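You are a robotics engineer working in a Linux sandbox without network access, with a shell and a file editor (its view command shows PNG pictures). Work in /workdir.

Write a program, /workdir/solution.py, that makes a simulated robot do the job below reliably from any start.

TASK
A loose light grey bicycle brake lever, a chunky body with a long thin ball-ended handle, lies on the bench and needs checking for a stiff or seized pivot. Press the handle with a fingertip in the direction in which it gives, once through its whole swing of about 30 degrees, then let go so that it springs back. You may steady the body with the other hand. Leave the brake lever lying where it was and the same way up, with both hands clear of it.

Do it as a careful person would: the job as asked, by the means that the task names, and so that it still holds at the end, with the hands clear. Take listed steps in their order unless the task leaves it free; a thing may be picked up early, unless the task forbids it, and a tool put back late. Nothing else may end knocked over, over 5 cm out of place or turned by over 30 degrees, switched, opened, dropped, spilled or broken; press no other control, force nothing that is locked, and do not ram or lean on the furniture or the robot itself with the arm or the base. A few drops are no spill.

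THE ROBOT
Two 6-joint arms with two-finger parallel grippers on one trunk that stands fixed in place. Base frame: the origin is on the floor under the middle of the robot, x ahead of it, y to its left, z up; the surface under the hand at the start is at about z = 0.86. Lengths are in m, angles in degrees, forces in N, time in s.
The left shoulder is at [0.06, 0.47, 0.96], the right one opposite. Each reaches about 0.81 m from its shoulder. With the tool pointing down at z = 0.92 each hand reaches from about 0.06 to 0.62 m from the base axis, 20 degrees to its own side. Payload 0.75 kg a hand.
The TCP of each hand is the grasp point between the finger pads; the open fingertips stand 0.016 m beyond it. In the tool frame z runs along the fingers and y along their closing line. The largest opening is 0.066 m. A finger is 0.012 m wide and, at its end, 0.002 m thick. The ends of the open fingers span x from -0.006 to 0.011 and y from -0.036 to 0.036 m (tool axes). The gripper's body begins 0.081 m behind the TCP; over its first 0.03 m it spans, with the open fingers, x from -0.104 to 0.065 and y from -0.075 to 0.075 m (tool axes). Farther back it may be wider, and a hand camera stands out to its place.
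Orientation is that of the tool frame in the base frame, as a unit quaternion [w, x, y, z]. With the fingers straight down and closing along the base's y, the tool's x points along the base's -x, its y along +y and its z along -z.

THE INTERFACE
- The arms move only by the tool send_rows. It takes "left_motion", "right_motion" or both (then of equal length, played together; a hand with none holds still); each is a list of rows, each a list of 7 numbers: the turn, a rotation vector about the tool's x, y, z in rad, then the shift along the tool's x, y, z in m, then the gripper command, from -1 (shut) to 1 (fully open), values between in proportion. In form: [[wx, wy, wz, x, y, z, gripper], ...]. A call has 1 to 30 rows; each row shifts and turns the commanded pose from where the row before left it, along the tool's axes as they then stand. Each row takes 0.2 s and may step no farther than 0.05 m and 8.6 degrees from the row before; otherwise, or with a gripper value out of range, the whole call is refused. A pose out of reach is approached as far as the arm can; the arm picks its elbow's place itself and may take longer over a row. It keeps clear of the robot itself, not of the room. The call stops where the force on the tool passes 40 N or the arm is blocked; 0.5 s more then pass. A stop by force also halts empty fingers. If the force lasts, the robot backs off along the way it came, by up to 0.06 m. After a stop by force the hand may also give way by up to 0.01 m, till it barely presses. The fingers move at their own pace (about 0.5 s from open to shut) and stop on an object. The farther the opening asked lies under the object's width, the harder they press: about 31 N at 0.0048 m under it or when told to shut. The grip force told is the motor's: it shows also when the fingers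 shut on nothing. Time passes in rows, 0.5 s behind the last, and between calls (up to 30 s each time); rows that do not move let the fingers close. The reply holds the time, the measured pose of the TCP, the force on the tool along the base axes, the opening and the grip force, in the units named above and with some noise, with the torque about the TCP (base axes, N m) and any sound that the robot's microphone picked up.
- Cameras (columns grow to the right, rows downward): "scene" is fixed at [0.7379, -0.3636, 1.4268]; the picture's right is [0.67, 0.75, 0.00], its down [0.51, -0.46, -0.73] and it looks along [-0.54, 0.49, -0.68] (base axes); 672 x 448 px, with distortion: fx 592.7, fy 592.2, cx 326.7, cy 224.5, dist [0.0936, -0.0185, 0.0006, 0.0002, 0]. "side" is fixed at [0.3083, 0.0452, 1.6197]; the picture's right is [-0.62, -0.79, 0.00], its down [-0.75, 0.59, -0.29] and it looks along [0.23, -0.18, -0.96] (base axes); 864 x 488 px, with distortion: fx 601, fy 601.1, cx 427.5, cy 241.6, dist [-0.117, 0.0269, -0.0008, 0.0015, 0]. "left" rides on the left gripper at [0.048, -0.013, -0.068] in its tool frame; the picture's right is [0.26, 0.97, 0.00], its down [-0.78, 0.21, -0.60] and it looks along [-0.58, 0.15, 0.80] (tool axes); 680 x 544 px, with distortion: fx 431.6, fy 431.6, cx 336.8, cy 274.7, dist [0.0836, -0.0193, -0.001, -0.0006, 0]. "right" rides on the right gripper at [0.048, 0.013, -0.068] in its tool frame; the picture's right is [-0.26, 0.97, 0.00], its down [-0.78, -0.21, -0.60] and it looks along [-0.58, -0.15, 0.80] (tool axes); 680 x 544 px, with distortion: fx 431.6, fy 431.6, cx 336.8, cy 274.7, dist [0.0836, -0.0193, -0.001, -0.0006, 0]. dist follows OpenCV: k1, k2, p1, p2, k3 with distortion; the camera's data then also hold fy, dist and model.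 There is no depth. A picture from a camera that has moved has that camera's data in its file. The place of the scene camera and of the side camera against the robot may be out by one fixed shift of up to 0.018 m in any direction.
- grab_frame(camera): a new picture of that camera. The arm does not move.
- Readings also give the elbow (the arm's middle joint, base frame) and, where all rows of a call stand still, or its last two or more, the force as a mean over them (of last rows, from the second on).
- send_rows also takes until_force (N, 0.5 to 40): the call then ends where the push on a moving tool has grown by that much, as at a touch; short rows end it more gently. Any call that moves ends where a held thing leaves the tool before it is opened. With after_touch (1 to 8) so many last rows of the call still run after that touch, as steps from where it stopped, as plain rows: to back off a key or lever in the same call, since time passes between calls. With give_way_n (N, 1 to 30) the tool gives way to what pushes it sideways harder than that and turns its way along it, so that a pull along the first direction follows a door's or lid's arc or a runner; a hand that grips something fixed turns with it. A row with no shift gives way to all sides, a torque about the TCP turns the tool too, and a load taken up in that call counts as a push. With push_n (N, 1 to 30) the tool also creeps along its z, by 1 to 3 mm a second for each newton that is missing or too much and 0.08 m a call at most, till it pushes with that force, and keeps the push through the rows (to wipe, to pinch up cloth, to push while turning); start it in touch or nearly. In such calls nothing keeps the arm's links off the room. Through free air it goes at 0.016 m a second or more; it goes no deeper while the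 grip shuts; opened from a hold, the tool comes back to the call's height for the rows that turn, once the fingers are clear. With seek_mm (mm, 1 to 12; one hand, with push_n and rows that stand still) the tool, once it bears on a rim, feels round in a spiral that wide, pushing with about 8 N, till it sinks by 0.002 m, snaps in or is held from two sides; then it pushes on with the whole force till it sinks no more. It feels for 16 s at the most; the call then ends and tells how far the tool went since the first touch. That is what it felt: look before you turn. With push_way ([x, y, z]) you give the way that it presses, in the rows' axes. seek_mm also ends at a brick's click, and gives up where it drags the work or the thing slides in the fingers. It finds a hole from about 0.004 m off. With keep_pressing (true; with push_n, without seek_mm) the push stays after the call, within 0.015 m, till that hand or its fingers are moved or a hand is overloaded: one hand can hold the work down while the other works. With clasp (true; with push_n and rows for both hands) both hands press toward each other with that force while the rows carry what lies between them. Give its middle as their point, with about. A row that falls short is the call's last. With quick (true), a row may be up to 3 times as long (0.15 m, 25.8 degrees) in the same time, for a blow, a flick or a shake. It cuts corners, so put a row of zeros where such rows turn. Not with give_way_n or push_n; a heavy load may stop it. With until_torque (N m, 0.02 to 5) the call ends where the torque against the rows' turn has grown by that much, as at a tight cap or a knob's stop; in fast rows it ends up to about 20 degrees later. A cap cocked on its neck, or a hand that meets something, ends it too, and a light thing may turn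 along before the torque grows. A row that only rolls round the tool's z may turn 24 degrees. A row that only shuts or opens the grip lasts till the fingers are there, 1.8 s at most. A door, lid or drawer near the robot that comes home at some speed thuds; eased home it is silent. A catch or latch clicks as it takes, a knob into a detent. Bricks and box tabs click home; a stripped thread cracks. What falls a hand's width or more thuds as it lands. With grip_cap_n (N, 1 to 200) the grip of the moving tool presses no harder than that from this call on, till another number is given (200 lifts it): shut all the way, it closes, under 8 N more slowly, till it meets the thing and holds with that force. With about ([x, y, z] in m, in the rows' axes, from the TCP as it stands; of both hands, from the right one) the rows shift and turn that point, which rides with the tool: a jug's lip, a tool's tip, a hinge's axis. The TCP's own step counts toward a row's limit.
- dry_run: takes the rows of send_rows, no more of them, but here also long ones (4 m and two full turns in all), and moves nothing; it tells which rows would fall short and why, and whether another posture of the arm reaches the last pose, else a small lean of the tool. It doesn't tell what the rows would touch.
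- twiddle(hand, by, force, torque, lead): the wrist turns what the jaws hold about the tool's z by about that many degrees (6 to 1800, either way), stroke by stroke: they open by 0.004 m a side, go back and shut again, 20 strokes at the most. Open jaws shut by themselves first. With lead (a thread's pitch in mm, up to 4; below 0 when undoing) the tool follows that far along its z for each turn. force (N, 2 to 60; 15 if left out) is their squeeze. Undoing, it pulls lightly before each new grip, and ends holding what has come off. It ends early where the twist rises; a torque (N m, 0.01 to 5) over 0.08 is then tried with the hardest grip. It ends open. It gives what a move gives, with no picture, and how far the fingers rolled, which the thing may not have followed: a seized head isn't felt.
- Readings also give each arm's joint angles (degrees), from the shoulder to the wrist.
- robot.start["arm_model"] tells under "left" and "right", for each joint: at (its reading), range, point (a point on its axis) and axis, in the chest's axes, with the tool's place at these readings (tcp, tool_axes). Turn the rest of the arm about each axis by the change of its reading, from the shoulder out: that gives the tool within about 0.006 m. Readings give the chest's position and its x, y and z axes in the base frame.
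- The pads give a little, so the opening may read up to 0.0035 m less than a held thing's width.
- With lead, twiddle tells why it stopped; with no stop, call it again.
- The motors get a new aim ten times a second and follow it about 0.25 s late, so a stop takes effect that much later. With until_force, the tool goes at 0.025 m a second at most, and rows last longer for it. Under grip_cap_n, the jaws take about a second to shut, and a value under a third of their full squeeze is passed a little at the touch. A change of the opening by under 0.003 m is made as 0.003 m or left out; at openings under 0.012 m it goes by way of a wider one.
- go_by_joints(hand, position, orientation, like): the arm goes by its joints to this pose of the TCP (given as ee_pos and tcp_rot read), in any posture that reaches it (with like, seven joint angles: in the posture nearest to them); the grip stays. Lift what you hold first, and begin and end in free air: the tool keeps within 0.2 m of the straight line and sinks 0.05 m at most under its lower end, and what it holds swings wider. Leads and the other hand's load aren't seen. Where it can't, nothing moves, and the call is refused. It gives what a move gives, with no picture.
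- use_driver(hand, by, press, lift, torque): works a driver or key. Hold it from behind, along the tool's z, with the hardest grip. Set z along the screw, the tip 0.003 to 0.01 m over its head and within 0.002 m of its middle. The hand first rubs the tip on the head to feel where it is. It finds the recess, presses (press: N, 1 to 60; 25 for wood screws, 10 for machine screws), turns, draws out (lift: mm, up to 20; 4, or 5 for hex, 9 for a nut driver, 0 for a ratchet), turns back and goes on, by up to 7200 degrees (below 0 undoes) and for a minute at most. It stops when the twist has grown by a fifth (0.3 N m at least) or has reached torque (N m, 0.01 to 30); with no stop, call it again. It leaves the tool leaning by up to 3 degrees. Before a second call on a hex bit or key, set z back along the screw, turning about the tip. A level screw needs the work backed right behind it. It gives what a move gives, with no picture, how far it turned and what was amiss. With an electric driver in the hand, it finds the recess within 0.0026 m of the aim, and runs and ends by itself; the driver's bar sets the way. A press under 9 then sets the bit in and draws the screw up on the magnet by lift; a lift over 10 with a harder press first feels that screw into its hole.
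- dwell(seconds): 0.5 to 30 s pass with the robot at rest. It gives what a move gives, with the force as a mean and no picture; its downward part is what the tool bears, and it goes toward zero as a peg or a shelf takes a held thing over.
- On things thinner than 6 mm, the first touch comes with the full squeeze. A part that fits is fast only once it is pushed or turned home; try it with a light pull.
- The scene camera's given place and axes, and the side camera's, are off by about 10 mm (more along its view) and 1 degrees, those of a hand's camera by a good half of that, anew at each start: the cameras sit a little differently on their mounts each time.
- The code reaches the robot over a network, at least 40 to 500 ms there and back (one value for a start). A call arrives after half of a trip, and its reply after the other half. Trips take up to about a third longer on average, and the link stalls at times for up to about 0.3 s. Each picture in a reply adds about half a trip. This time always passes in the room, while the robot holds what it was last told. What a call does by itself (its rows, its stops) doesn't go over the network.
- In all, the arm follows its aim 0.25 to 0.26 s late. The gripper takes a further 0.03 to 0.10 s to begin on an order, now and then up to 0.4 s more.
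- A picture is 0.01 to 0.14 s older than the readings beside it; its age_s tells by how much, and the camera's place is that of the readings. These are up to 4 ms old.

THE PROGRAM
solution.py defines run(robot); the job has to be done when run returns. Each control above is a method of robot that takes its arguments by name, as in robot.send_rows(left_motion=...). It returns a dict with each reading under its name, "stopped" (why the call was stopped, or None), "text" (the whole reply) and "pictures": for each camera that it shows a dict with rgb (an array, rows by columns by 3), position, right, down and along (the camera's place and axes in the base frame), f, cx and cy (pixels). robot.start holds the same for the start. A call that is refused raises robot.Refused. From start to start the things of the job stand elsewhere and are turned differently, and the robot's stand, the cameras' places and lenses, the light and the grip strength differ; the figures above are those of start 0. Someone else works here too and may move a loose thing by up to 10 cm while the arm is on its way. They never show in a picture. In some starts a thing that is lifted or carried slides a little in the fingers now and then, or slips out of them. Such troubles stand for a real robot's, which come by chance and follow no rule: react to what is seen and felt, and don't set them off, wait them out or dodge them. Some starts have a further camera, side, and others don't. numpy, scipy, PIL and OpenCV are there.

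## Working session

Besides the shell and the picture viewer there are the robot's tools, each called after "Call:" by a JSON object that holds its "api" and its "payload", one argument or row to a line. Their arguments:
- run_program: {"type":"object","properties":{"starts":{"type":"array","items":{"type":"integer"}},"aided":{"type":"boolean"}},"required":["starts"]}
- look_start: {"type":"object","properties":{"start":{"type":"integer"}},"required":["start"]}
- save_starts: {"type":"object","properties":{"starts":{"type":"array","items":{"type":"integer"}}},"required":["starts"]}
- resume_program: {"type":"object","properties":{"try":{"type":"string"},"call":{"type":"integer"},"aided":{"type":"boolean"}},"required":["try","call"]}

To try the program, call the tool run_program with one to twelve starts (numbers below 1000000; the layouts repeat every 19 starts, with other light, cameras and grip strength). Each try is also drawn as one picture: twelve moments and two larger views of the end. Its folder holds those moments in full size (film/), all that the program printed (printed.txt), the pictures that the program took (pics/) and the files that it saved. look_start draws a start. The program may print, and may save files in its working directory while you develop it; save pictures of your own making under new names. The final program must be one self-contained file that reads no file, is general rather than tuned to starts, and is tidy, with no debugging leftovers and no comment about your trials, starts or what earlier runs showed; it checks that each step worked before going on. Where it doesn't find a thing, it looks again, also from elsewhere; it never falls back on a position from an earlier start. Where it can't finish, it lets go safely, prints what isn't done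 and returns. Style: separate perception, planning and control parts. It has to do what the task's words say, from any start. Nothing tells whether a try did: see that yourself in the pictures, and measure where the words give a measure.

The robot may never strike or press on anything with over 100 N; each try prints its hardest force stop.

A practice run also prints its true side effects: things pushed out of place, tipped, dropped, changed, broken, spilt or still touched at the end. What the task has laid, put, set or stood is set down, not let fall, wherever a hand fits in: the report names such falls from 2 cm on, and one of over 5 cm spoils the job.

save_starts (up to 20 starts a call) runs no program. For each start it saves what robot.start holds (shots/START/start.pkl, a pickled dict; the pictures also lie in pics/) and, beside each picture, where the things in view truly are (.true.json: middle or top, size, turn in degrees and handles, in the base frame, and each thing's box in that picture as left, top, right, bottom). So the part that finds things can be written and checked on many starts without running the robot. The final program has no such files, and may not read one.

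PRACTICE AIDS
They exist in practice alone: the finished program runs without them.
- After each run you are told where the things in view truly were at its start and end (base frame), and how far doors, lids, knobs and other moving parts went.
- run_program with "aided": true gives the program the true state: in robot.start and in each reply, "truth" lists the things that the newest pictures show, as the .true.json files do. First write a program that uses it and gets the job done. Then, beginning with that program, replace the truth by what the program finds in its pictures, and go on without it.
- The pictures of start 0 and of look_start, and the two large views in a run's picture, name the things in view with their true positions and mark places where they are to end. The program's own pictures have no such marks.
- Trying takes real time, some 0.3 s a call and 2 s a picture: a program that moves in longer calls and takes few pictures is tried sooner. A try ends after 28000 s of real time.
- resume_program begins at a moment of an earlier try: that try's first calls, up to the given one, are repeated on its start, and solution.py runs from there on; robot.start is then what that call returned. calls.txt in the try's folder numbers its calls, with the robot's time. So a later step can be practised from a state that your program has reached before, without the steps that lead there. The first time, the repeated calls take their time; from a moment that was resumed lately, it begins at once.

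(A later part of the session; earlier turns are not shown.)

```bash
cd /workdir/work && wc -l p*.py && cat p0_head.py && cat p2_plan.py
```

```text
  210 p0_head.py
  350 p1_perc.py
  154 p2_plan.py
  147 p3_ctrl.py
  246 p4_job.py
 1107 total
"""Check the pivot of a loose brake lever: steady its body, press its handle once, let go.

Parts: geometry and models, perception, planning, control, and the job itself.
Lengths are in metres and angles in degrees unless a name says otherwise.
"""
from contextlib import suppress
from dataclasses import dataclass, replace

import cv2
import numpy as np
from scipy.spatial.transform import Rotation

# ----------------------------------------------------------------------------
# Geometry and models
# ----------------------------------------------------------------------------

BENCH_Z = 0.86
UP = np.array([0.0, 0.0, 1.0])
FULL_OPENING = 0.066
SWING = 30.0


class Trouble(Exception):
    """A step of the job did not work."""


class StiffPivot(Exception):
    """The handle does not move as it should, so pressing it again would only force it."""


def rotation(vector):
    return cv2.Rodrigues(np.radians(vector, dtype=float))[0]


def rotation_vector(matrix):
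    return Rotation.from_matrix(matrix).as_rotvec(degrees=True)


def about_z(angle):
    return rotation(UP * angle)


def unit(vector):
    return np.asarray(vector, float) / np.linalg.norm(vector)


def wrapped(angle):
    return (angle + 180.0) % 360.0 - 180.0


def bearing(vector):
    return np.degrees(np.arctan2(vector[1], vector[0]))


@dataclass(frozen=True)
class Pose:
    p: np.ndarray
    R: np.ndarray

    def __matmul__(self, other):
        return Pose(self.p + self.R @ other.p, self.R @ other.R)

    def inverse(self):
        return Pose(-self.R.T @ self.p, self.R.T)

    def apply(self, points):
        return np.asarray(points) @ self.R.T + self.p

    def shifted(self, shift):
        return Pose(self.p + shift, self.R)

    def backed(self, distance):
        return self.shifted(-distance * self.R[:, 2])


def framed(position, axes):
    """The pose with that origin and those three axes."""
    return Pose(np.array(position, float), Rotation.from_matrix(np.transpose(axes)).as_matrix())


def ring(centre, axis, radius):
    axis = unit(axis)
    u = unit(np.cross(axis, UP if abs(axis[2]) < 0.9 else (1, 0, 0)))
    t = np.linspace(0, 2 * np.pi, 16, endpoint=False)[:, None]
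    return np.asarray(centre) + radius * (np.cos(t) * u + np.sin(t) * np.cross(axis, u))


def cylinder(a, b, radius):
    axis = np.subtract(b, a)
    return np.vstack([ring(a, axis, radius), ring(b, axis, radius)])


def prism(outline, low, high):
    return np.array([(x, y, z) for z in (low, high) for x, y in outline])


# The lever as convex pieces, in millimetres. Its frame has the origin on the bench
# under the pivot, x from the clamp tube toward the tip of the plate's wing and z up.
# The handle gives clockwise as seen from above, away from the wing.
PLATE = np.array([(-35.7, 10.6), (-34.4, 1.6), (-22.0, -8.3), (-14.3, -12.0), (-6.7, -11.5),
                  (1.5, 12.8), (8.1, 19.2), (30.5, 19.5), (40.3, 22.9), (45.2, 31.9),
                  (39.6, 43.1), (26.9, 50.5), (14.4, 53.9), (3.4, 54.1), (-12.2, 49.6),
                  (-20.5, 44.6), (-28.3, 32.8)])
HANDLE_ROOT = np.array([(-19.6, 2.4), (-14.1, 14.2), (-1.7, 14.2), (22.2, 2.2), (34.3, -6.9),
                        (29.7, -16.4), (19.6, -17.0), (5.2, -13.6), (-14.9, -5.1)])
ROD_START, ROD_END = np.array([27.4, -9.7, 34.1]), np.array([127.0, -76.1, 54.4])
ROD_WAY = unit(ROD_END - ROD_START)
BODY = [piece / 1000 for piece in (
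    prism(PLATE[[0, 1, 2, 3, 4, 5, 6, 14, 15, 16]], 22.9, 28.6),
    prism(PLATE[6:15], 22.9, 28.6),
    cylinder((-29.9, 37.7, 13.7), (-35.6, 1.1, 13.9), 12.2),
    cylinder((23.6, 37.2, 0.5), (23.6, 37.2, 31.9), 7.6),
    cylinder((0, 0, 0.5), (0, 0, 24), 5.6),
    cylinder((27.4, 45.8, 30.1), (39.8, 40.2, 39.8), 3.9),
    cylinder((37.7, 40.1, 37.2), (44.7, 26.6, 40.4), 2.9),
    cylinder((44.5, 25.9, 38.8), (44.5, 25.9, 43.3), 3.8))]
HANDLE = [piece / 1000 for piece in (
    prism(HANDLE_ROOT, 29.9, 35.5),
    cylinder(ROD_START, ROD_END - 34 * ROD_WAY, 4.5),
    cylinder(ROD_END - 34 * ROD_WAY, ROD_END - 19 * ROD_WAY, 6.7),
    np.vstack([cylinder(ROD_END - 19 * ROD_WAY, ROD_END - 3.3 * ROD_WAY, 9.6),
               ring(ROD_END, ROD_WAY, 6.0)]))]
LEVER_MIDDLE = np.array([0.03, 0.0, 0.03])
FINGERTIP = np.array([0.0054, 0.0, 0.0154])


def lever_pieces(swing):
    turn = about_z(-swing)
    return BODY + [piece @ turn.T for piece in HANDLE]


def finger_pieces(opening, length=0.04):
    """Both fingers in the tool frame, from their tips back by that length."""
    tip = np.array([(x, y, 15.4) for x in (0.5, 10.3) for y in (-0.5, 1.1)]) / 1000
    back = np.array([(x, y, -24.0) for x in (-12.7, 18.6) for y in (2.8, 17.0)]) / 1000
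    finger = np.vstack([tip, tip + (back - tip) * length / 0.0394]) + (0, opening / 2, 0)
    return [finger, finger * (1, -1, 1)]


@dataclass(frozen=True)
class Lever:
    """Where the lever lies, and how far its handle is pressed."""
    place: np.ndarray
    yaw: float
    swing: float = 0.0

    @property
    def pose(self):
        return Pose(self.place, about_z(self.yaw))

    def is_near(self, other, distance, angle):
        return (np.linalg.norm((self.place - other.place)[:2]) < distance
                and abs(wrapped(self.yaw - other.yaw)) < angle)


class Arm:
    """The kinematics of one arm, from the model that the robot gives of itself."""
    JOINTS = [0, 1, 3, 4, 5, 6]
    ELBOW = 2

    def __init__(self, model, chest):
        self.start = np.array(model["at"])[self.JOINTS]
        self.limits = np.array(model["range"])[self.JOINTS].T
        self.axes = [chest.R @ unit(model["axis"][joint]) for joint in self.JOINTS]
        self.points = chest.apply(model["point"])[self.JOINTS]
        self.tool = chest @ framed(model["tcp"], model["tool_axes"])
        self.shoulder, self.wrist = self.points[1], self.tool.inverse().apply(self.points[4])

    def forward(self, angles):
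        """The tool's pose, and its shift and turn for each degree of each joint."""
        link, joints = Pose(np.zeros(3), np.eye(3)), []
        for axis, point, change in zip(self.axes, self.points, angles - self.start):
            joints.append((link.R @ axis, link.apply(point)))
            turn = rotation(axis * change)
            link = link @ Pose(point - turn @ point, turn)
        tool = link @ self.tool
        axes, points = np.array(joints).transpose(1, 0, 2)
        return tool, np.hstack([np.radians(np.cross(axes, tool.p - points)), axes]).T

    def inverse(self, pose, angles):
        """The joint angles for a pose, sought from these angles on."""
        for _ in range(40):
            tool, jacobian = self.forward(angles)
            miss = [*(pose.p - tool.p), *rotation_vector(pose.R @ tool.R.T)]
            change = np.linalg.lstsq(jacobian, miss, rcond=None)[0]
            angles = angles + change * 12 / max(abs(change).max(), 12)
            angles[self.ELBOW] = max(angles[self.ELBOW], 15)
            if abs(change).max() < 0.005:
                break
        return angles

    def posture(self, pose):
        return wrapped(self.inverse(pose, self.start))

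    def stretch(self, pose):
        """How far the wrist is from the shoulder."""
        return np.linalg.norm(pose.apply(self.wrist) - self.shoulder)

    def reaches(self, poses, stretch):
        """Whether the arm can go through these poses in turn, with room to spare in its joints."""
        if max(map(self.stretch, poses)) > stretch:
            return False
        angles = self.posture(poses[0])
        for pose in poses:
            angles = self.inverse(pose, angles)
            if (angles < self.limits[0] + 8).any() or (angles > self.limits[1] - 8).any():
                return False
        return True


# ----------------------------------------------------------------------------
# Planning
# ----------------------------------------------------------------------------

WORK_AREA, WORK_EXTENT = np.array([0.48, 0.03, BENCH_Z]), 0.35
SEARCH_SPOTS = [WORK_AREA + (x, y, 0) for x in (0.0, -0.12, 0.1) for y in (0.0, 0.15, -0.15)]

# Toward full stretch the joints' friction reads as a large force, which would stop the arm.
EASY_STRETCH, FULL_STRETCH, PUSHING_STRETCH = 0.555, 0.57, 0.49


def tool_pose(place, heading, lean, x_way, point=FINGERTIP):
    """The tool with that point of it at a place, leaning from the vertical toward a heading."""
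    z = about_z(heading) @ rotation((0, -lean, 0)) @ -UP
    y = unit(np.cross(z, x_way))
    axes = np.column_stack([np.cross(y, z), y, z])
    return Pose(np.asarray(place) - axes @ point, axes)


def way(heading):
    return about_z(heading)[:, 0]


@dataclass(frozen=True, eq=False)
class Grip:
    """A hold of the left hand on the body, in the lever's frame."""
    pose: Pose
    opening: float
    width: float
    leeway: tuple


# The pads alone cannot bear the spring, so the steadying grip works like a spanner: the side of one
# finger bears on the end of the clamp tube, that of the other on the cable eye at the wing's tip.
STEADYING_GRIP = Grip(tool_pose((0.0098, 0.0292, 0.012), -35, 12, way(55)),
                      FULL_OPENING, 0.057, (0.0015, 0.002, 0.003))
# For sliding the lever there are also a grip across the plate and two on the tube's ends, which reach farther.
GRIPS = (STEADYING_GRIP,
         Grip(tool_pose((-0.0114, 0.0174, 0.010), 12, 32, way(12)), FULL_OPENING, 0.055, (0.002, 0.003, 0.005)),
         Grip(tool_pose((-0.033, 0.0196, 0.009), -9, 34, way(-9)), 0.060, 0.0375, (0.004, 0.005, 0.005)),
         Grip(tool_pose((-0.033, 0.0196, 0.013), -32, 38, way(-9)), 0.054, 0.0385, (0.004, 0.004, 0.004)))

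# The right hand straddles the handle's thick end and presses with the pad of its far fingertip.
# It leans along the handle, so that the pad stands upright and the handle cannot slide off it.
# To spare its wrist, it turns only half as far as the handle.
PRESS_OPENING = 0.046
PAD = np.array([FINGERTIP[0], PRESS_OPENING / 2 - 0.007, -0.005])
PRESS_SPOT = (ROD_END - 27 * ROD_WAY) / 1000
PRESS_HEADING, PRESS_LEAN, HAND_TURN = 136.0, 34.0, 0.5
PRESS_LEEWAY = (0.004, 0.005, 0.004)
CLEAR_OF_HANDLE = -7.0
# The left arm yields to the spring, so the handle turns farther on the bench than on its pivot.
STROKE = SWING + 16
RUN_IN = 0.028

REST = {"left": tool_pose((0.33, 0.24, 1.02), 0, 30, way(0)),
        "right": tool_pose((0.35, -0.27, 1.02), 55, 25, way(125))}


def finger_at(turn):
    """The right hand in the lever's frame, with its pad carried round the pivot by that angle."""
    heading = PRESS_HEADING - HAND_TURN * turn
    return tool_pose(about_z(-turn) @ PRESS_SPOT, heading, PRESS_LEAN, way(heading), PAD)


def within_reach(arm, pose):
    """A pose in free air, drawn in toward the shoulder till the arm gets there easily."""
    while arm.stretch(pose) > EASY_STRETCH:
        pose = pose.shifted(-0.003 * way(bearing(pose.p - arm.shoulder)))
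    return pose


def view_pose(arm, spot):
    """The left hand's camera over a spot on the bench."""
    heading = bearing(spot - arm.shoulder) + 28
    return within_reach(arm, tool_pose((*spot[:2], BENCH_Z + 0.125), heading, 40, way(heading)))


def standoff(arm, pose, height=0.04):
    """Clear above the lever, from where the fingers can come in to a pose."""
    return within_reach(arm, pose.backed(RUN_IN).shifted(height * UP))


def firmest_grip(arm, levers, stretch):
    """The firmest grip that the arm reaches with the lever at all of these places, or None."""
    return next((grip for grip in GRIPS
                 if arm.reaches([lever.pose @ grip.pose for lever in levers], stretch)), None)


def choose_slide(arm, lever, goal):
    """A grip and how far it takes the lever: to the goal, or to a stage from which another grip does."""
    stages = [Lever(place, lever.yaw + share * wrapped(goal.yaw - lever.yaw))
              for place in (goal.place, lever.place) for share in (1, 0.5, 0.25, 0.75)]
    for stretch in (EASY_STRETCH, FULL_STRETCH, FULL_STRETCH + 0.02):
        for stage in stages:
            grip = firmest_grip(arm, (lever, stage), stretch)
            if grip and firmest_grip(arm, (stage, goal), stretch):
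                return grip, stage
    raise Trouble("the lever is out of the left hand's reach")


def choose_work_place(left, right, lever, least_x):
    """The nearest place, no closer to the robot than least_x, at which both hands can work.

    The lever is always turned a little the way its handle swings: that side has to be free
    in any case, and it makes room for the fingertip on the other.
    """
    poses = STEADYING_GRIP.pose, finger_at(CLEAR_OF_HANDLE), finger_at(STROKE)
    moves = [(np.array([x, y, 0.0]), turn) for x in np.arange(0, -0.181, -0.01)
             for y in np.arange(-0.2, 0.201, 0.01) for turn in range(12, 91, 6)
             if x == 0 or lever.place[0] + x >= least_x]
    for shift, turn in sorted(moves, key=lambda move: (move[0] @ move[0]) / 0.05 ** 2 + (move[1] / 30) ** 2):
        work = Lever(lever.place + shift, lever.yaw - turn)
        hold, first, last = (work.pose @ pose for pose in poses)
        if (right.stretch(last) < PUSHING_STRETCH and left.reaches([hold], EASY_STRETCH)
                and right.reaches([first, last], EASY_STRETCH)):
            return work
    raise Trouble("there is no place nearby at which both hands reach the lever")


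def shares(*needed_steps):
    count = max(1, int(np.ceil(max(needed_steps))))
    return np.arange(1, count + 1) / count


def straight_path(start, end, step, turn_step):
    shift, turn = end.p - start.p, rotation_vector(start.R.T @ end.R)
    return [Pose(start.p + share * shift, start.R @ rotation(share * turn))
            for share in shares(np.linalg.norm(shift) / step, np.linalg.norm(turn) / turn_step)]


def joint_path(arm, angles, end):
    change = arm.posture(end) - angles
    distance = np.linalg.norm(end.p - arm.forward(angles)[0].p)
    return [arm.forward(angles + share * change)[0] for share in shares(distance / 0.02, abs(change).max() / 6)]


def sliding_path(start, end):
    shift, turn = end.place - start.place, wrapped(end.yaw - start.yaw)
    return [Lever(start.place + share * shift, start.yaw + share * turn)
            for share in shares(np.linalg.norm(shift) / 0.005, abs(turn) / 2)]


def pressing_arc(first, now, pivot, angle):
    """Poses that carry the pad on round the pivot by that angle, at the height that it had at first."""
    start, spoke = first.apply(PAD), now.apply(PAD) - pivot
    path = []
    for share in shares(angle / 1.5):
        pad = pivot + about_z(-share * angle) @ spoke
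        axes = about_z(HAND_TURN * wrapped(bearing(pad - pivot) - bearing(start - pivot))) @ first.R
        path.append(Pose((*pad[:2], start[2]) - axes @ PAD, axes))
    return path
```

```bash
cd /workdir/work && cat p3_ctrl.py && cat p4_job.py
```

```text
# ----------------------------------------------------------------------------
# Control
# ----------------------------------------------------------------------------

# The joints are soft and have friction. TRAIL is how far each comes to rest from its command
# after its angle has risen and after it has fallen. A load strains it further.
TRAIL = np.array([(-0.15, -0.65, -0.6, -0.15, 0.0, -0.1), (0.2, 1.8, 0.5, 0.3, 0.45, 0.25)])
TRAIL_SPREAD = np.array([0.4, 0.7, 0.7, 0.4, 0.5, 0.4])
NO_STRAIN = np.zeros(6)


class Link:
    """The robot with its latest readings and the poses that its hands were last told."""

    def __init__(self, robot):
        self.robot, self.reply = robot, robot.start
        self.aims = self.poses()
        self.grips = {name: 1.0 for name in self.aims}

    def poses(self):
        return {name: Pose(np.array(self.reply[f"{name}_ee_pos"]),
                           Rotation.from_quat(np.roll(self.reply[f"{name}_tcp_rot"], -1)).as_matrix())
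                for name in ("left", "right")}

    def picture(self, camera):
        return self.robot.grab_frame(camera=camera)["pictures"][camera]

    def send(self, name, aims):
        """Lead one hand's command through these poses; tells whether it got to the end unstopped."""
        poses = [self.aims[name]]
        for aim in aims:
            poses += straight_path(poses[-1], aim, 0.04, 8)
        for first in range(0, len(poses) - 1, 30):
            part = poses[first:first + 31]
            steps = [before.inverse() @ after for before, after in zip(part, part[1:])]
            rows = [[*np.radians(rotation_vector(step.R)).tolist(), *step.p.tolist(), self.grips[name]]
                    for step in steps]
            self.reply = self.robot.send_rows(**{f"{name}_motion": rows})
            if self.reply["stopped"]:
                self.aims = self.poses()
                return False
            self.aims[name] = part[-1]
        return True


class Hand:
    """One arm, steered by its readings and its own camera."""

    def __init__(self, link, name, parts):
        start = link.robot.start
        self.link, self.name = link, name
        self.arm = Arm(start["arm_model"][name], framed(start["chest position"], start["chest axes"]))
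        self.eye = Eye(start["pictures"][name], self.pose, self.opening, parts)
        self.trail, self.strain = TRAIL.copy(), NO_STRAIN

    @property
    def pose(self):
        return self.link.poses()[self.name]

    @property
    def opening(self):
        return self.link.reply[f"{self.name}_width"]

    @property
    def angles(self):
        return self.arm.inverse(self.pose, np.array(self.link.reply[f"{self.name}_joint angles"])[Arm.JOINTS])

    @property
    def on_lever(self):
        return self.eye.on_lever(self.pose)

    def carried(self, held):
        """Where the lever is if the hand still has that pose on it."""
        pose = self.eye.levelled(self.pose) @ held.inverse()
        return Lever(pose.p, bearing(pose.R[:, 0]))

    def play(self):
        """How far friction and weight hold each joint from its command."""
        angles = self.angles
        return angles - self.arm.inverse(self.link.aims[self.name], angles) + self.strain

    def shortfall(self, goal):
        """How far each joint is from where that pose needs it."""
        return self.arm.inverse(goal, self.angles) - self.angles

    def follow(self, path, strain=NO_STRAIN, learn=False):
        """Move along a path, the command leading by the joints' trail and strain; tells whether it went unstopped."""
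        angles = anchor = self.angles
        play = np.clip(self.play(), TRAIL[0] - TRAIL_SPREAD, TRAIL[1] + TRAIL_SPREAD)
        trend, aims = np.zeros(6), []
        for pose, share in zip(path, shares(len(path))):
            angles = self.arm.inverse(pose, angles)
            moved = abs(angles - anchor) > 0.1
            trend, anchor = np.where(moved, angles - anchor, trend), np.where(moved, angles, anchor)
            play = np.select([trend > 0, trend < 0], self.trail, play)
            aims.append(self.arm.forward(angles - play + self.strain + share * (strain - self.strain))[0])
        unstopped = self.link.send(self.name, aims + aims[-1:])
        self.strain = strain if unstopped else NO_STRAIN
        if learn and unstopped:
            found = np.clip(self.play(), TRAIL - TRAIL_SPREAD, TRAIL + TRAIL_SPREAD)
            self.trail = np.where([trend > 0, trend < 0], found, self.trail)
        return unstopped

    def move(self, goal, step=0.01, learn=False):
        return self.follow(straight_path(self.pose, goal, step, 5), learn=learn)

    def travel(self, goal):
        """A long move through free air."""
        for _ in range(2):
            if self.follow(joint_path(self.arm, self.angles, goal)):
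                break
        if np.linalg.norm(self.pose.p - goal.p) > 0.04:
            raise Trouble(f"the {self.name} arm was held up on its way")

    def set_fingers(self, opening, rows=5):
        self.link.grips[self.name] = 2 * opening / FULL_OPENING - 1
        self.link.send(self.name, [self.link.aims[self.name]] * rows)

    def search(self, spot):
        return self.eye.search(self.link.picture(self.name), self.opening, spot)

    def look(self, doubt, guess=None):
        if not self.eye.track(self.link.picture(self.name), self.opening, guess or self.eye.lever, doubt):
            raise Trouble(f"the {self.name} hand's camera lost sight of the lever")
        return self.eye.lever

    def steer(self, pose, leeway):
        """Go to a pose in the lever's frame, to within about that leeway along the tool's axes."""
        for allowance in (1.0, 1.2, 1.4, 1.6, 1.8, 2.0):
            self.move(self.eye.reading_for(pose), learn=True)
            self.look(AT_REST)
            if max(abs(pose.inverse().apply(self.on_lever.p)) / leeway) < allowance:
                return
        raise Trouble(f"the {self.name} hand did not get to its place at the lever")

    def close_in(self, pose, leeway):
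        """From further back along the fingers, come to a pose in the lever's frame."""
        self.steer(pose.backed(RUN_IN), np.multiply(leeway, (1, 1, 2)))
        self.steer(pose, leeway)

    def back_out(self):
        """Leave the lever along the fingers and then upward; tells whether the hand got clear."""
        start = self.pose
        turn, end = start.backed(RUN_IN), standoff(self.arm, start)
        return self.follow(straight_path(start, turn, 0.01, 5) + straight_path(turn, end, 0.01, 5)) or self.move(end)


# ----------------------------------------------------------------------------
# The job
# ----------------------------------------------------------------------------

MOST_SLIDE_TOWARD_EDGE = 0.08
ONTO_BENCH = -0.002 * UP
# A hard squeeze would twist the body out of the steadying grip, so the fingers only cage it.
CAGE_SQUEEZE = 0.002
MOST_SLIP = 10.0
SWING_LEEWAY = 2.5


class Stroke:
    """The right fingertip at the handle, while the left hand holds the body and watches the swing.

    The right hand's camera sees the handle alone, so its lever is one at rest that turns with the handle.
    """

    def __init__(self, left, right):
        self.left, self.right = left, right
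        self.first, self.goal = right.eye.reading_for(finger_at(CLEAR_OF_HANDLE)), right.pose
        self.way_back = []
        self.farthest = left.look(UNDER_LOAD).swing

    @property
    def swing(self):
        return self.left.eye.lever.swing

    @property
    def is_through(self):
        return self.farthest > SWING - SWING_LEEWAY

    @property
    def slip(self):
        """How far the body has turned in the left hand."""
        return rotation_vector(self.left.on_lever.R @ STEADYING_GRIP.pose.R.T)[2]

    @property
    def gap(self):
        """The angle from the fingertip to the handle."""
        return wrapped(bearing(self.right.on_lever.apply(PAD)) - bearing(PRESS_SPOT))

    def advance(self, angle):
        """Carry the fingertip round the pivot by that angle and look."""
        left, right, held = self.left, self.right, self.left.on_lever
        self.way_back.insert(0, (right.pose, right.strain))
        path = pressing_arc(self.first, right.pose, right.eye.lever.place, angle)
        right.follow(path, right.strain + 0.8 * right.shortfall(self.goal))
        self.goal = path[-1]
        turn = max(-self.gap, 0)
        right.look(ON_THE_MOVE, replace(right.eye.lever, yaw=right.eye.lever.yaw - turn))
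        left.look(UNDER_LOAD, replace(left.carried(held), swing=min(self.swing + turn * SWING / STROKE, SWING)))
        self.farthest = max(self.farthest, self.swing)

    def press(self):
        """Press, in ever shorter steps, till the handle is at its stop."""
        stalls = 0
        while stalls < 3:
            reached = self.farthest
            self.advance(np.clip(2 * (SWING - self.swing), 3, 9) + max(self.gap, 0))
            stalls = stalls + 1 if self.farthest < reached + 0.5 else 0
            if (stalls > 0 and self.farthest > SWING - 0.7) or (stalls > 1 and self.is_through):
                return
            if self.gap < -6 or self.swing < reached - 5:
                raise Trouble(f"the handle got away from the fingertip at {reached:.0f} degrees")
        if self.slip > MOST_SLIP:
            raise Trouble(f"the body turned in the left hand at {self.farthest:.0f} degrees")
        raise StiffPivot(f"the handle gave only {self.farthest:.0f} degrees")

    def let_go(self):
        """Draw the fingertip back the way it came."""
        for pose, strain in self.way_back:
            self.right.follow(straight_path(self.right.pose, pose, 0.006, 5), strain)


class Job:
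    def __init__(self, robot):
        self.link = Link(robot)
        self.left = Hand(self.link, "left", (BODY_PIECES, HANDLE_PIECES))
        self.right = Hand(self.link, "right", (HANDLE_PIECES,))
        self.first_seen = self.home = self.work = self.grip = None
        self.moved = False
        self.near_lever = set()

    def overview(self):
        """The lever as a fixed camera sees it, or None."""
        for camera in ("scene", "side"):
            if camera in self.link.robot.start["pictures"]:
                lever = locate_lever(self.link.picture(camera), WORK_AREA, WORK_EXTENT)
                if lever:
                    return lever
        return None

    def likely_spots(self):
        if self.left.eye.lever:
            yield self.left.eye.lever.place
        for _ in range(2):
            lever = self.overview()
            if lever:
                self.first_seen = self.first_seen or lever
                yield lever.place
            self.left.travel(REST["left"])
        yield from SEARCH_SPOTS

    def find(self):
        """With both hands off the lever, look for it with the left hand's camera from wherever it may show."""
        self.withdraw(self.right)
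        self.back_off(self.left)
        for spot in self.likely_spots():
            self.left.travel(view_pose(self.left.arm, spot))
            if self.left.search(spot):
                self.first_seen = self.first_seen or self.left.eye.lever
                return self.left.eye.lever
        raise Trouble("the brake lever was not found")

    def back_off(self, hand):
        """Let go, and draw a hand back from the lever along its fingers."""
        if hand is self.left and self.grip:
            hand.set_fingers(self.grip.opening)
            self.grip = None
        if hand in self.near_lever and hand.back_out():
            self.near_lever.remove(hand)

    def withdraw(self, hand):
        self.back_off(hand)
        if np.linalg.norm(hand.pose.p - REST[hand.name].p) > 0.04:
            hand.travel(REST[hand.name])

    def holds(self, grip):
        return (self.grip is grip and abs(self.left.opening - grip.width) < 0.006
                and np.linalg.norm(self.left.on_lever.p - grip.pose.p) < 0.012)

    def hold(self, grip):
        """Have the body in the left hand by that grip."""
        if self.holds(grip):
            return
        left = self.left
        self.back_off(left)
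        left.set_fingers(grip.opening, rows=1)
        left.move(standoff(left.arm, left.eye.reading_for(grip.pose)), step=0.015)
        left.look(AT_REST)
        self.near_lever.add(left)
        left.close_in(grip.pose, grip.leeway)
        if not self.moved and not (self.home and self.home.is_near(left.eye.lever, 0.03, 180)):
            self.home = left.eye.lever
        self.grip = grip
        left.set_fingers(0, rows=7)
        left.look(AT_REST)
        if not self.holds(grip):
            raise Trouble("the left hand did not get a good hold of the body")

    def slide(self, goal):
        """Slide the held lever over the bench."""
        left, held = self.left, self.left.on_lever
        self.moved = True
        goal = replace(goal, place=np.append(goal.place[:2], self.home.place[2]) + ONTO_BENCH)
        left.follow([left.eye.reading_for(held, lever) for lever in sliding_path(left.eye.lever, goal)])
        left.look(AT_REST, left.carried(held))

    def bring(self, goal, distance, angle):
        """Slide the lever to within that distance and angle of a goal, changing grips on the way if need be."""
        for _ in range(5):
            grip, stage = choose_slide(self.left.arm, self.left.eye.lever, goal)
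            self.hold(self.grip if self.grip and self.left.eye.lever.is_near(goal, 0.02, 8) else grip)
            self.slide(stage)
            if self.left.eye.lever.is_near(goal, distance, angle):
                return
        raise Trouble("the lever could not be slid into place")

    def steady_body(self):
        """Bring the lever to where both hands can work, and hold it there."""
        left, lever = self.left, self.find()
        if not self.moved:
            least_x = self.first_seen.place[0] - MOST_SLIDE_TOWARD_EDGE
            self.work = choose_work_place(left.arm, self.right.arm, lever, least_x)
        self.bring(self.work, 0.01, 3)
        self.hold(STEADYING_GRIP)
        left.set_fingers(left.opening - CAGE_SQUEEZE, rows=3)
        left.look(AT_REST)

    def set_fingertip(self):
        """Put the right hand's far fingertip behind the handle."""
        right, pose = self.right, finger_at(CLEAR_OF_HANDLE)
        self.back_off(right)
        right.set_fingers(PRESS_OPENING, rows=1)
        right.eye.lever, right.eye.skew = self.left.eye.lever, np.zeros(3)
        right.travel(standoff(right.arm, right.eye.reading_for(pose)))
        right.look(FIRST_LOOK)
        self.near_lever.add(right)
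        right.close_in(pose, PRESS_LEEWAY)

    def press_handle(self):
        """Press the handle through its swing and let go of it."""
        retry(self.steady_body, 4)
        retry(self.set_fingertip, 2)
        stroke = Stroke(self.left, self.right)
        try:
            stroke.press()
        except Trouble:
            if not stroke.is_through:
                raise
        finally:
            stroke.let_go()
        print(f"The handle gave {stroke.farthest:.0f} degrees.")

    def check_return(self):
        self.find()
        swing = self.left.look(UNDER_LOAD).swing
        if swing > SWING_LEEWAY:
            raise StiffPivot(f"the handle sprang back only to {swing:.0f} degrees")
        print("The handle sprang back.")

    def put_back(self):
        if not self.home:
            return
        self.find()
        self.bring(self.home, 0.004, 2)
        self.back_off(self.left)
        if not self.left.look(AT_REST).is_near(self.home, 0.012, 5):
            raise Trouble("the lever does not lie quite where it was")
        print("The lever lies where it was.")


def retry(step, tries):
    for _ in range(tries - 1):
        with suppress(Trouble):
            return step()
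    return step()


def run(robot):
    job = Job(robot)

    def attempt(what, step, tries):
        try:
            retry(step, tries)
        except (Trouble, StiffPivot, robot.Refused) as trouble:
            print(f"Not done: {what}: {trouble}")
            return False
        return True

    if attempt("pressing the handle", job.press_handle, 3):
        attempt("seeing the handle spring back", job.check_return, 2)
    attempt("putting the lever back", job.put_back, 4)
    attempt("taking the right hand clear", lambda: job.withdraw(job.right), 2)
    attempt("taking the left hand clear", lambda: job.withdraw(job.left), 2)
```

```bash
cd /workdir/work && cat p1_perc.py
```

```text
# ----------------------------------------------------------------------------
# Perception
# ----------------------------------------------------------------------------

class View:
    """One picture with its lens, its stated pose and the maps that edges are sought in."""

    def __init__(self, picture):
        self.pose = framed(picture["position"], [picture["right"], picture["down"], picture["along"]])
        self.focal = np.array([picture["f"], picture.get("fy", picture["f"])])
        self.centre = np.array([picture["cx"], picture["cy"]])
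        self.distortion = np.array(picture.get("dist", np.zeros(5)), float)
        self.colour = cv2.GaussianBlur(np.asarray(picture["rgb"], np.float32), (0, 0), 0.8)
        self.size = np.array(self.colour.shape[1::-1])
        # Wood is much warmer in colour than grey metal, in light as in shadow.
        self.warmth = np.log((self.colour[..., 0] + 4) / (self.colour[..., 2] + 4))
        self.hidden = np.zeros(self.warmth.shape, np.uint8)

    def project(self, points):
        """Pixels of points that are given in the camera's frame."""
        xy = points[..., :2] / np.maximum(points[..., 2:], 0.005)
        x, y = xy[..., 0], xy[..., 1]
        r2 = np.minimum(x * x + y * y, 1.6)
        k1, k2, p1, p2, k3 = self.distortion
        gain = 1 + r2 * (k1 + r2 * (k2 + r2 * k3))
        bent = np.stack([x * gain + 2 * p1 * x * y + p2 * (r2 + 2 * x * x),
                         y * gain + p1 * (r2 + 2 * y * y) + 2 * p2 * x * y], -1)
        return np.clip(bent * self.focal + self.centre, -8000, 8000)

    def mask(self, pieces):
        mask = np.zeros(self.warmth.shape, np.uint8)
        for piece in pieces:
            fill_hull(mask, self.project(piece))
        return mask

    def hide(self, pieces):
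        """Leave out what these pieces, given in the camera's frame, cover."""
        self.hidden |= cv2.dilate(self.mask(pieces), np.ones((9, 9), np.uint8))

    def lookup(self, image, pixels):
        column, row = np.clip(np.round(pixels).astype(int), 0, self.size - 1).T
        return image[row, column]


def fill_hull(image, pixels):
    hull = cv2.convexHull(pixels.astype(np.float32))[:, 0]
    cv2.fillConvexPoly(image, np.round(hull * 16).astype(np.int32), 1, cv2.LINE_8, 4)


def sample(image, pixels):
    pixels = pixels.astype(np.float32)
    return cv2.remap(image, pixels[..., 0], pixels[..., 1], cv2.INTER_LINEAR, borderMode=cv2.BORDER_REPLICATE)


class Outline:
    """Points on the visible silhouette of convex pieces that are given in a camera's frame."""

    def __init__(self, view, pieces, spacing=3.0):
        corners = np.vstack(pieces)
        pixels = view.project(corners)
        rows, offset = [], 0
        for index, piece in enumerate(pieces):
            own = pixels[offset:offset + len(piece)].astype(np.float32)
            hull = cv2.convexHull(own, returnPoints=False).ravel() + offset
            offset += len(piece)
            sides = pixels[np.roll(hull, -1)] - pixels[hull]
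            lengths = np.linalg.norm(sides, axis=1) + 1e-9
            ends = np.cumsum(lengths)
            along = np.arange(0, ends[-1], spacing)
            k = np.searchsorted(ends, along)
            rows.append(np.column_stack([hull[k], np.roll(hull, -1)[k], 1 - (ends[k] - along) / lengths[k],
                                         sides[k, 1] / lengths[k], -sides[k, 0] / lengths[k],
                                         np.full(len(k), index)]))
        self.rows = np.vstack(rows)
        at, covered = view.project(self.points(corners)), view.mask(pieces)
        keep = (at > 5).all(1) & (at < view.size - 5).all(1) & (view.lookup(view.hidden, at) == 0)
        for distance in (2, 4):
            keep &= view.lookup(covered, at + distance * self.normals) == 0
        self.rows, self.pixels = self.rows[keep], at[keep]

    @property
    def normals(self):
        return self.rows[:, 3:5]

    @property
    def piece(self):
        return self.rows[:, 5].astype(int)

    def points(self, corners):
        share = self.rows[:, 2:3]
        return corners[self.rows[:, 0].astype(int)] * (1 - share) + corners[self.rows[:, 1].astype(int)] * share


def find_edges(view, outline, reach, cue, least_step):
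    """Along each normal, the offset of the edge at which the cue rises outward, and whether there is one."""
    offsets = np.arange(-reach - 4, reach + 4.1, 0.5)
    pixels = outline.pixels[:, None] + offsets[None, :, None] * outline.normals[:, None]
    sums = np.cumsum(sample(cue, pixels), axis=1)
    colour = sample(view.colour, pixels)
    k = np.arange(8, len(offsets) - 8)
    step = ((sums[:, k + 7] - sums[:, k + 1]) - (sums[:, k - 2] - sums[:, k - 8])) / 6
    sharpness = np.linalg.norm(colour[:, k + 1] - colour[:, k - 1], axis=2)
    nearness = np.exp(-0.5 * (offsets[k] / reach) ** 2)
    best = (np.clip(step, 0, 2 * least_step) ** 2 * np.sqrt(sharpness) * nearness).argmax(1)
    return offsets[k][best], step[np.arange(len(best)), best] > least_step


@dataclass
class Fit:
    values: np.ndarray
    sigma: np.ndarray
    shown: np.ndarray
    matched: np.ndarray

    def share(self, pieces=slice(None)):
        """How much of the outline of these pieces lies on edges in the picture."""
        return self.matched[pieces].sum() / max(self.shown[pieces].sum(), 1)


def fit_outline(view, pieces_at, guess, spread, reaches, cue, least_step, start=None):
    """Move a model till its silhouette lies on the picture's edges.

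    pieces_at(values) gives the model in the camera's frame; guess and spread are the
    values' prior, and reaches the search ranges in pixels, one for each round.
    """
    guess, spread = np.array(guess, float), np.array(spread, float)
    values = guess.copy() if start is None else np.array(start, float)
    count = len(pieces_at(values))
    fit = Fit(values, spread, np.zeros(count), np.zeros(count))
    for reach in reaches:
        outline = Outline(view, pieces_at(values))
        if len(outline.rows) < 10:
            break
        offset, found = find_edges(view, outline, reach, cue, least_step)

        def along_normals(trial):
            return (view.project(outline.points(np.vstack(pieces_at(trial)))) * outline.normals).sum(1)

        here = along_normals(values)
        slopes = np.column_stack([(along_normals(values + 0.001 * nudge) - here) / 0.001
                                  for nudge in np.diag(spread)])
        scale, change = max(1.0, reach / 3), np.zeros(len(values))
        for _ in range(4):
            weights = found / (1 + ((offset - slopes @ change) / scale) ** 2) / (2 * scale) ** 2
            normal = slopes.T @ (slopes * weights[:, None]) + np.eye(len(values))
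            change = np.linalg.solve(normal, slopes.T @ (weights * offset) + (guess - values) / spread)
        values = values + change * spread
        close = found & (np.abs(offset - slopes @ change) < 1.6)
        fit = Fit(values, spread * np.sqrt(np.diag(np.linalg.inv(normal))),
                  np.bincount(outline.piece, minlength=count), np.bincount(outline.piece, close, count))
    return fit


def calibrate_mount(view, stated, opening):
    """The hand camera's true pose in the tool frame, from the fingers in its picture, and how well they fit."""
    fingers = finger_pieces(opening, 0.09)

    def mount_at(values):
        return Pose(stated.p + values[:3], rotation(values[3:]) @ stated.R)

    def pieces_at(values):
        return [mount_at(values).inverse().apply(finger) for finger in fingers]

    brightness = np.log(view.colour[..., 0] + 12)
    view.hidden[int(0.8 * view.size[1]):] = 1
    fits = [fit_outline(view, pieces_at, np.zeros(6), [0.005] * 3 + [0.5] * 3,
                        (45, 35, 25, 15, 8, 5, 3, 3), brightness, 0.25, start=[x, 0, z, 0, 0, 0])
            for x, z in ((0, 0), (0.007, 0.007), (-0.007, -0.007), (0.007, -0.007), (-0.007, 0.007))]
    view.hidden[:] = 0
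    best = max(fits, key=Fit.share)
    return mount_at(best.values), min(best.share(0), best.share(1))


BODY_PIECES, HANDLE_PIECES = slice(0, len(BODY)), slice(len(BODY), None)


@dataclass
class Sighting:
    """The lever as one picture shows it, with the tilt that corrects the camera's stated axes."""
    lever: Lever
    skew: np.ndarray
    fit: Fit

    @property
    def score(self):
        return 2 * self.fit.matched.sum() - self.fit.shown.sum()

    def shows(self, parts, share):
        """Whether those of these parts that are in view lie on edges in the picture."""
        parts = [part for part in parts if self.fit.shown[part].sum() > 30]
        return (sum(self.fit.matched[part].sum() for part in parts) > 50
                and all(self.fit.share(part) > share for part in parts))


@dataclass(frozen=True)
class Doubt:
    """How far each part of a guess may be off."""
    place: float
    height: float
    yaw: float
    skew: float
    swing: float = 0.01


FROM_AFAR = Doubt(place=0.02, height=0.008, yaw=8, skew=0.7)
FIRST_LOOK = Doubt(place=0.02, height=0.012, yaw=6, skew=4)
AT_REST = Doubt(place=0.006, height=0.006, yaw=2.5, skew=1.5)
ON_THE_MOVE = Doubt(place=0.008, height=0.006, yaw=4, skew=1.5)
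UNDER_LOAD = Doubt(place=0.004, height=0.004, yaw=3, skew=1.5, swing=6)


def fit_lever(view, lever, doubt, reaches, carrier=None, skew=np.zeros(3), shift=np.zeros(3)):
    """Refine a guess of the lever in one view, beginning at that shift from it.

    carrier is (pose, mount): the camera sits at mount on that pose, whose axes are off by skew.
    """
    pose, mount = carrier or (view.pose, Pose(np.zeros(3), np.eye(3)))

    def pieces_at(values):
        camera = Pose(pose.p, rotation([*values[5:], 0]) @ pose.R) @ mount
        placed = camera.inverse() @ Pose(values[:3], about_z(values[3]))
        return [placed.apply(piece) for piece in lever_pieces(values[4])]

    rest = [lever.yaw, lever.swing, *skew[:2]]
    spread = [doubt.place, doubt.place, doubt.height, doubt.yaw, doubt.swing, doubt.skew, doubt.skew]
    fit = fit_outline(view, pieces_at, [*lever.place, *rest], spread, reaches, view.warmth, 0.12,
                      start=[*(lever.place + shift), *rest])
    return Sighting(Lever(fit.values[:3], *fit.values[3:5]), np.append(fit.values[5:], 0), fit)


def best_of(sightings, parts, share):
    return max((s for s in sightings if s.shows(parts, share)), key=lambda s: s.score, default=None)


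def search_lever(view, camera, middle, extent, count=4):
    """Rough places of the resting lever round a point: grey in its shape, with wood all round."""
    cell, level, half = 0.002, BENCH_Z + 0.03, 100
    steps = np.arange(-extent - 0.15, extent + 0.15, cell)
    x, y = np.meshgrid(middle[0] + steps, middle[1] + steps)
    inside_camera = camera.inverse().apply(np.stack([x, y, np.full_like(x, level)], -1))
    pixels = view.project(inside_camera)
    seen = (pixels > 0).all(-1) & (pixels < view.size - 1).all(-1) & (inside_camera[..., 2] > 0.03)
    seen &= sample(view.hidden, pixels) == 0
    if seen.sum() < 500:
        return []
    warmth, light = sample(view.warmth, pixels), sample(view.colour, pixels).mean(-1)
    wood = seen & (light > np.median(light[seen])) & (warmth > np.percentile(warmth[seen], 40))
    wood_warmth = np.median(warmth[wood if wood.any() else seen])
    grey = np.clip((wood_warmth - warmth - 0.15) / 0.25, 0, 1)
    grey = np.where(seen, grey - 0.5, 0).astype(np.float32)

    def footprint(pieces, pose):
        stencil = np.zeros((2 * half + 1, 2 * half + 1), np.uint8)
        for piece in pieces:
            rays = pose.apply(piece) - camera.p
            on_level = camera.p + rays * ((level - camera.p[2]) / np.minimum(rays[:, 2:], -0.01))
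            fill_hull(stencil, np.clip((on_level[:, :2] - pose.p[:2]) / cell + half, -500, 500))
        return stencil

    best, best_yaw = np.full(grey.shape, -9.0), np.zeros(grey.shape)
    for yaw in range(-180, 180, 5):
        pose = Pose(np.array([*middle[:2], BENCH_Z]), about_z(yaw))
        body, rod = footprint(BODY + HANDLE[:1], pose), footprint(HANDLE[1:], pose)
        margin = 1 - cv2.dilate(body | rod, np.ones((3, 3), np.uint8))
        scores = []
        for part in (body, rod):
            around = cv2.dilate(part, np.ones((11, 11), np.uint8)) & margin
            kernel = part / max(part.sum(), 1) - around / max(around.sum(), 1)
            scores.append(cv2.filter2D(grey, -1, kernel.astype(np.float32), borderType=cv2.BORDER_CONSTANT))
        score = scores[0] + scores[1] + np.minimum(*scores)
        best_yaw[score > best] = yaw
        best = np.maximum(best, score)
    best[np.maximum(abs(x - middle[0]), abs(y - middle[1])) > extent] = -9
    found = []
    for _ in range(count):
        peak = np.unravel_index(best.argmax(), best.shape)
        found.append(Lever(np.array([x[peak], y[peak], BENCH_Z]), best_yaw[peak]))
        best[np.hypot(x - x[peak], y - y[peak]) < 0.025] = -9
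    return found


def locate_lever(picture, middle, extent):
    """The resting lever in a fixed camera's picture, or None."""
    view = View(picture)
    best = best_of([fit_lever(view, rough, FROM_AFAR, (10, 8, 6, 4, 3, 3))
                    for rough in search_lever(view, view.pose, middle, extent)],
                   (BODY_PIECES, HANDLE_PIECES), 0.45)
    return best and replace(best.lever, place=np.append(best.lever.place[:2], BENCH_Z))


class Eye:
    """A hand's camera, and where it has seen the lever in terms of that hand's own readings."""
    REACHES = (30, 22, 16, 12, 8, 6, 4, 3, 3)

    def __init__(self, picture, tool, opening, parts):
        view = View(picture)
        self.stated = self.mount = tool.inverse() @ view.pose
        self.mount_quality = 0.5
        self.calibrate(view, opening)
        self.parts = parts
        self.lever, self.skew = None, np.zeros(3)

    def calibrate(self, view, opening):
        """Find out how the camera sits, unless an earlier picture has shown that well."""
        if self.mount_quality < 0.85:
            mount, quality = calibrate_mount(view, self.stated, opening)
            if quality > self.mount_quality:
                self.mount, self.mount_quality = mount, quality

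    def view_of(self, picture, opening):
        view = View(picture)
        self.calibrate(view, opening)
        view.hide([self.mount.inverse().apply(finger) for finger in finger_pieces(opening, 0.08)])
        return view, (view.pose @ self.stated.inverse(), self.mount)

    def accept(self, sightings):
        best = best_of(sightings, self.parts, 0.45)
        if best:
            self.lever, self.skew = best.lever, best.skew
        return best is not None

    def search(self, picture, opening, spot):
        """Seek the lever anywhere round a spot; tells whether it is there."""
        view, carrier = self.view_of(picture, opening)
        guesses = search_lever(view, carrier[0] @ self.mount, spot, 0.15) + [self.lever]
        return self.accept([fit_lever(view, guess, FIRST_LOOK, self.REACHES, carrier) for guess in guesses if guess])

    def track(self, picture, opening, guess, doubt):
        """Seek the lever close to a guess; tells whether it is there."""
        view, carrier = self.view_of(picture, opening)

        def fits(steps):
            return [fit_lever(view, guess, doubt, self.REACHES, carrier, self.skew,
                              doubt.place * np.array([x, y, 0])) for x in steps for y in steps]

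        return (doubt is not FIRST_LOOK and self.accept(fits([0]))) or self.accept(fits([-0.8, 0, 0.8]))

    def levelled(self, tool):
        return Pose(tool.p, rotation(self.skew) @ tool.R)

    def on_lever(self, tool):
        """A pose that the hand reads, in the lever's frame."""
        return self.lever.pose.inverse() @ self.levelled(tool)

    def reading_for(self, pose, lever=None):
        """What the hand will read at a pose that is given in the lever's frame."""
        tool = (lever or self.lever).pose @ pose
        return Pose(tool.p, rotation(-self.skew) @ tool.R)
```

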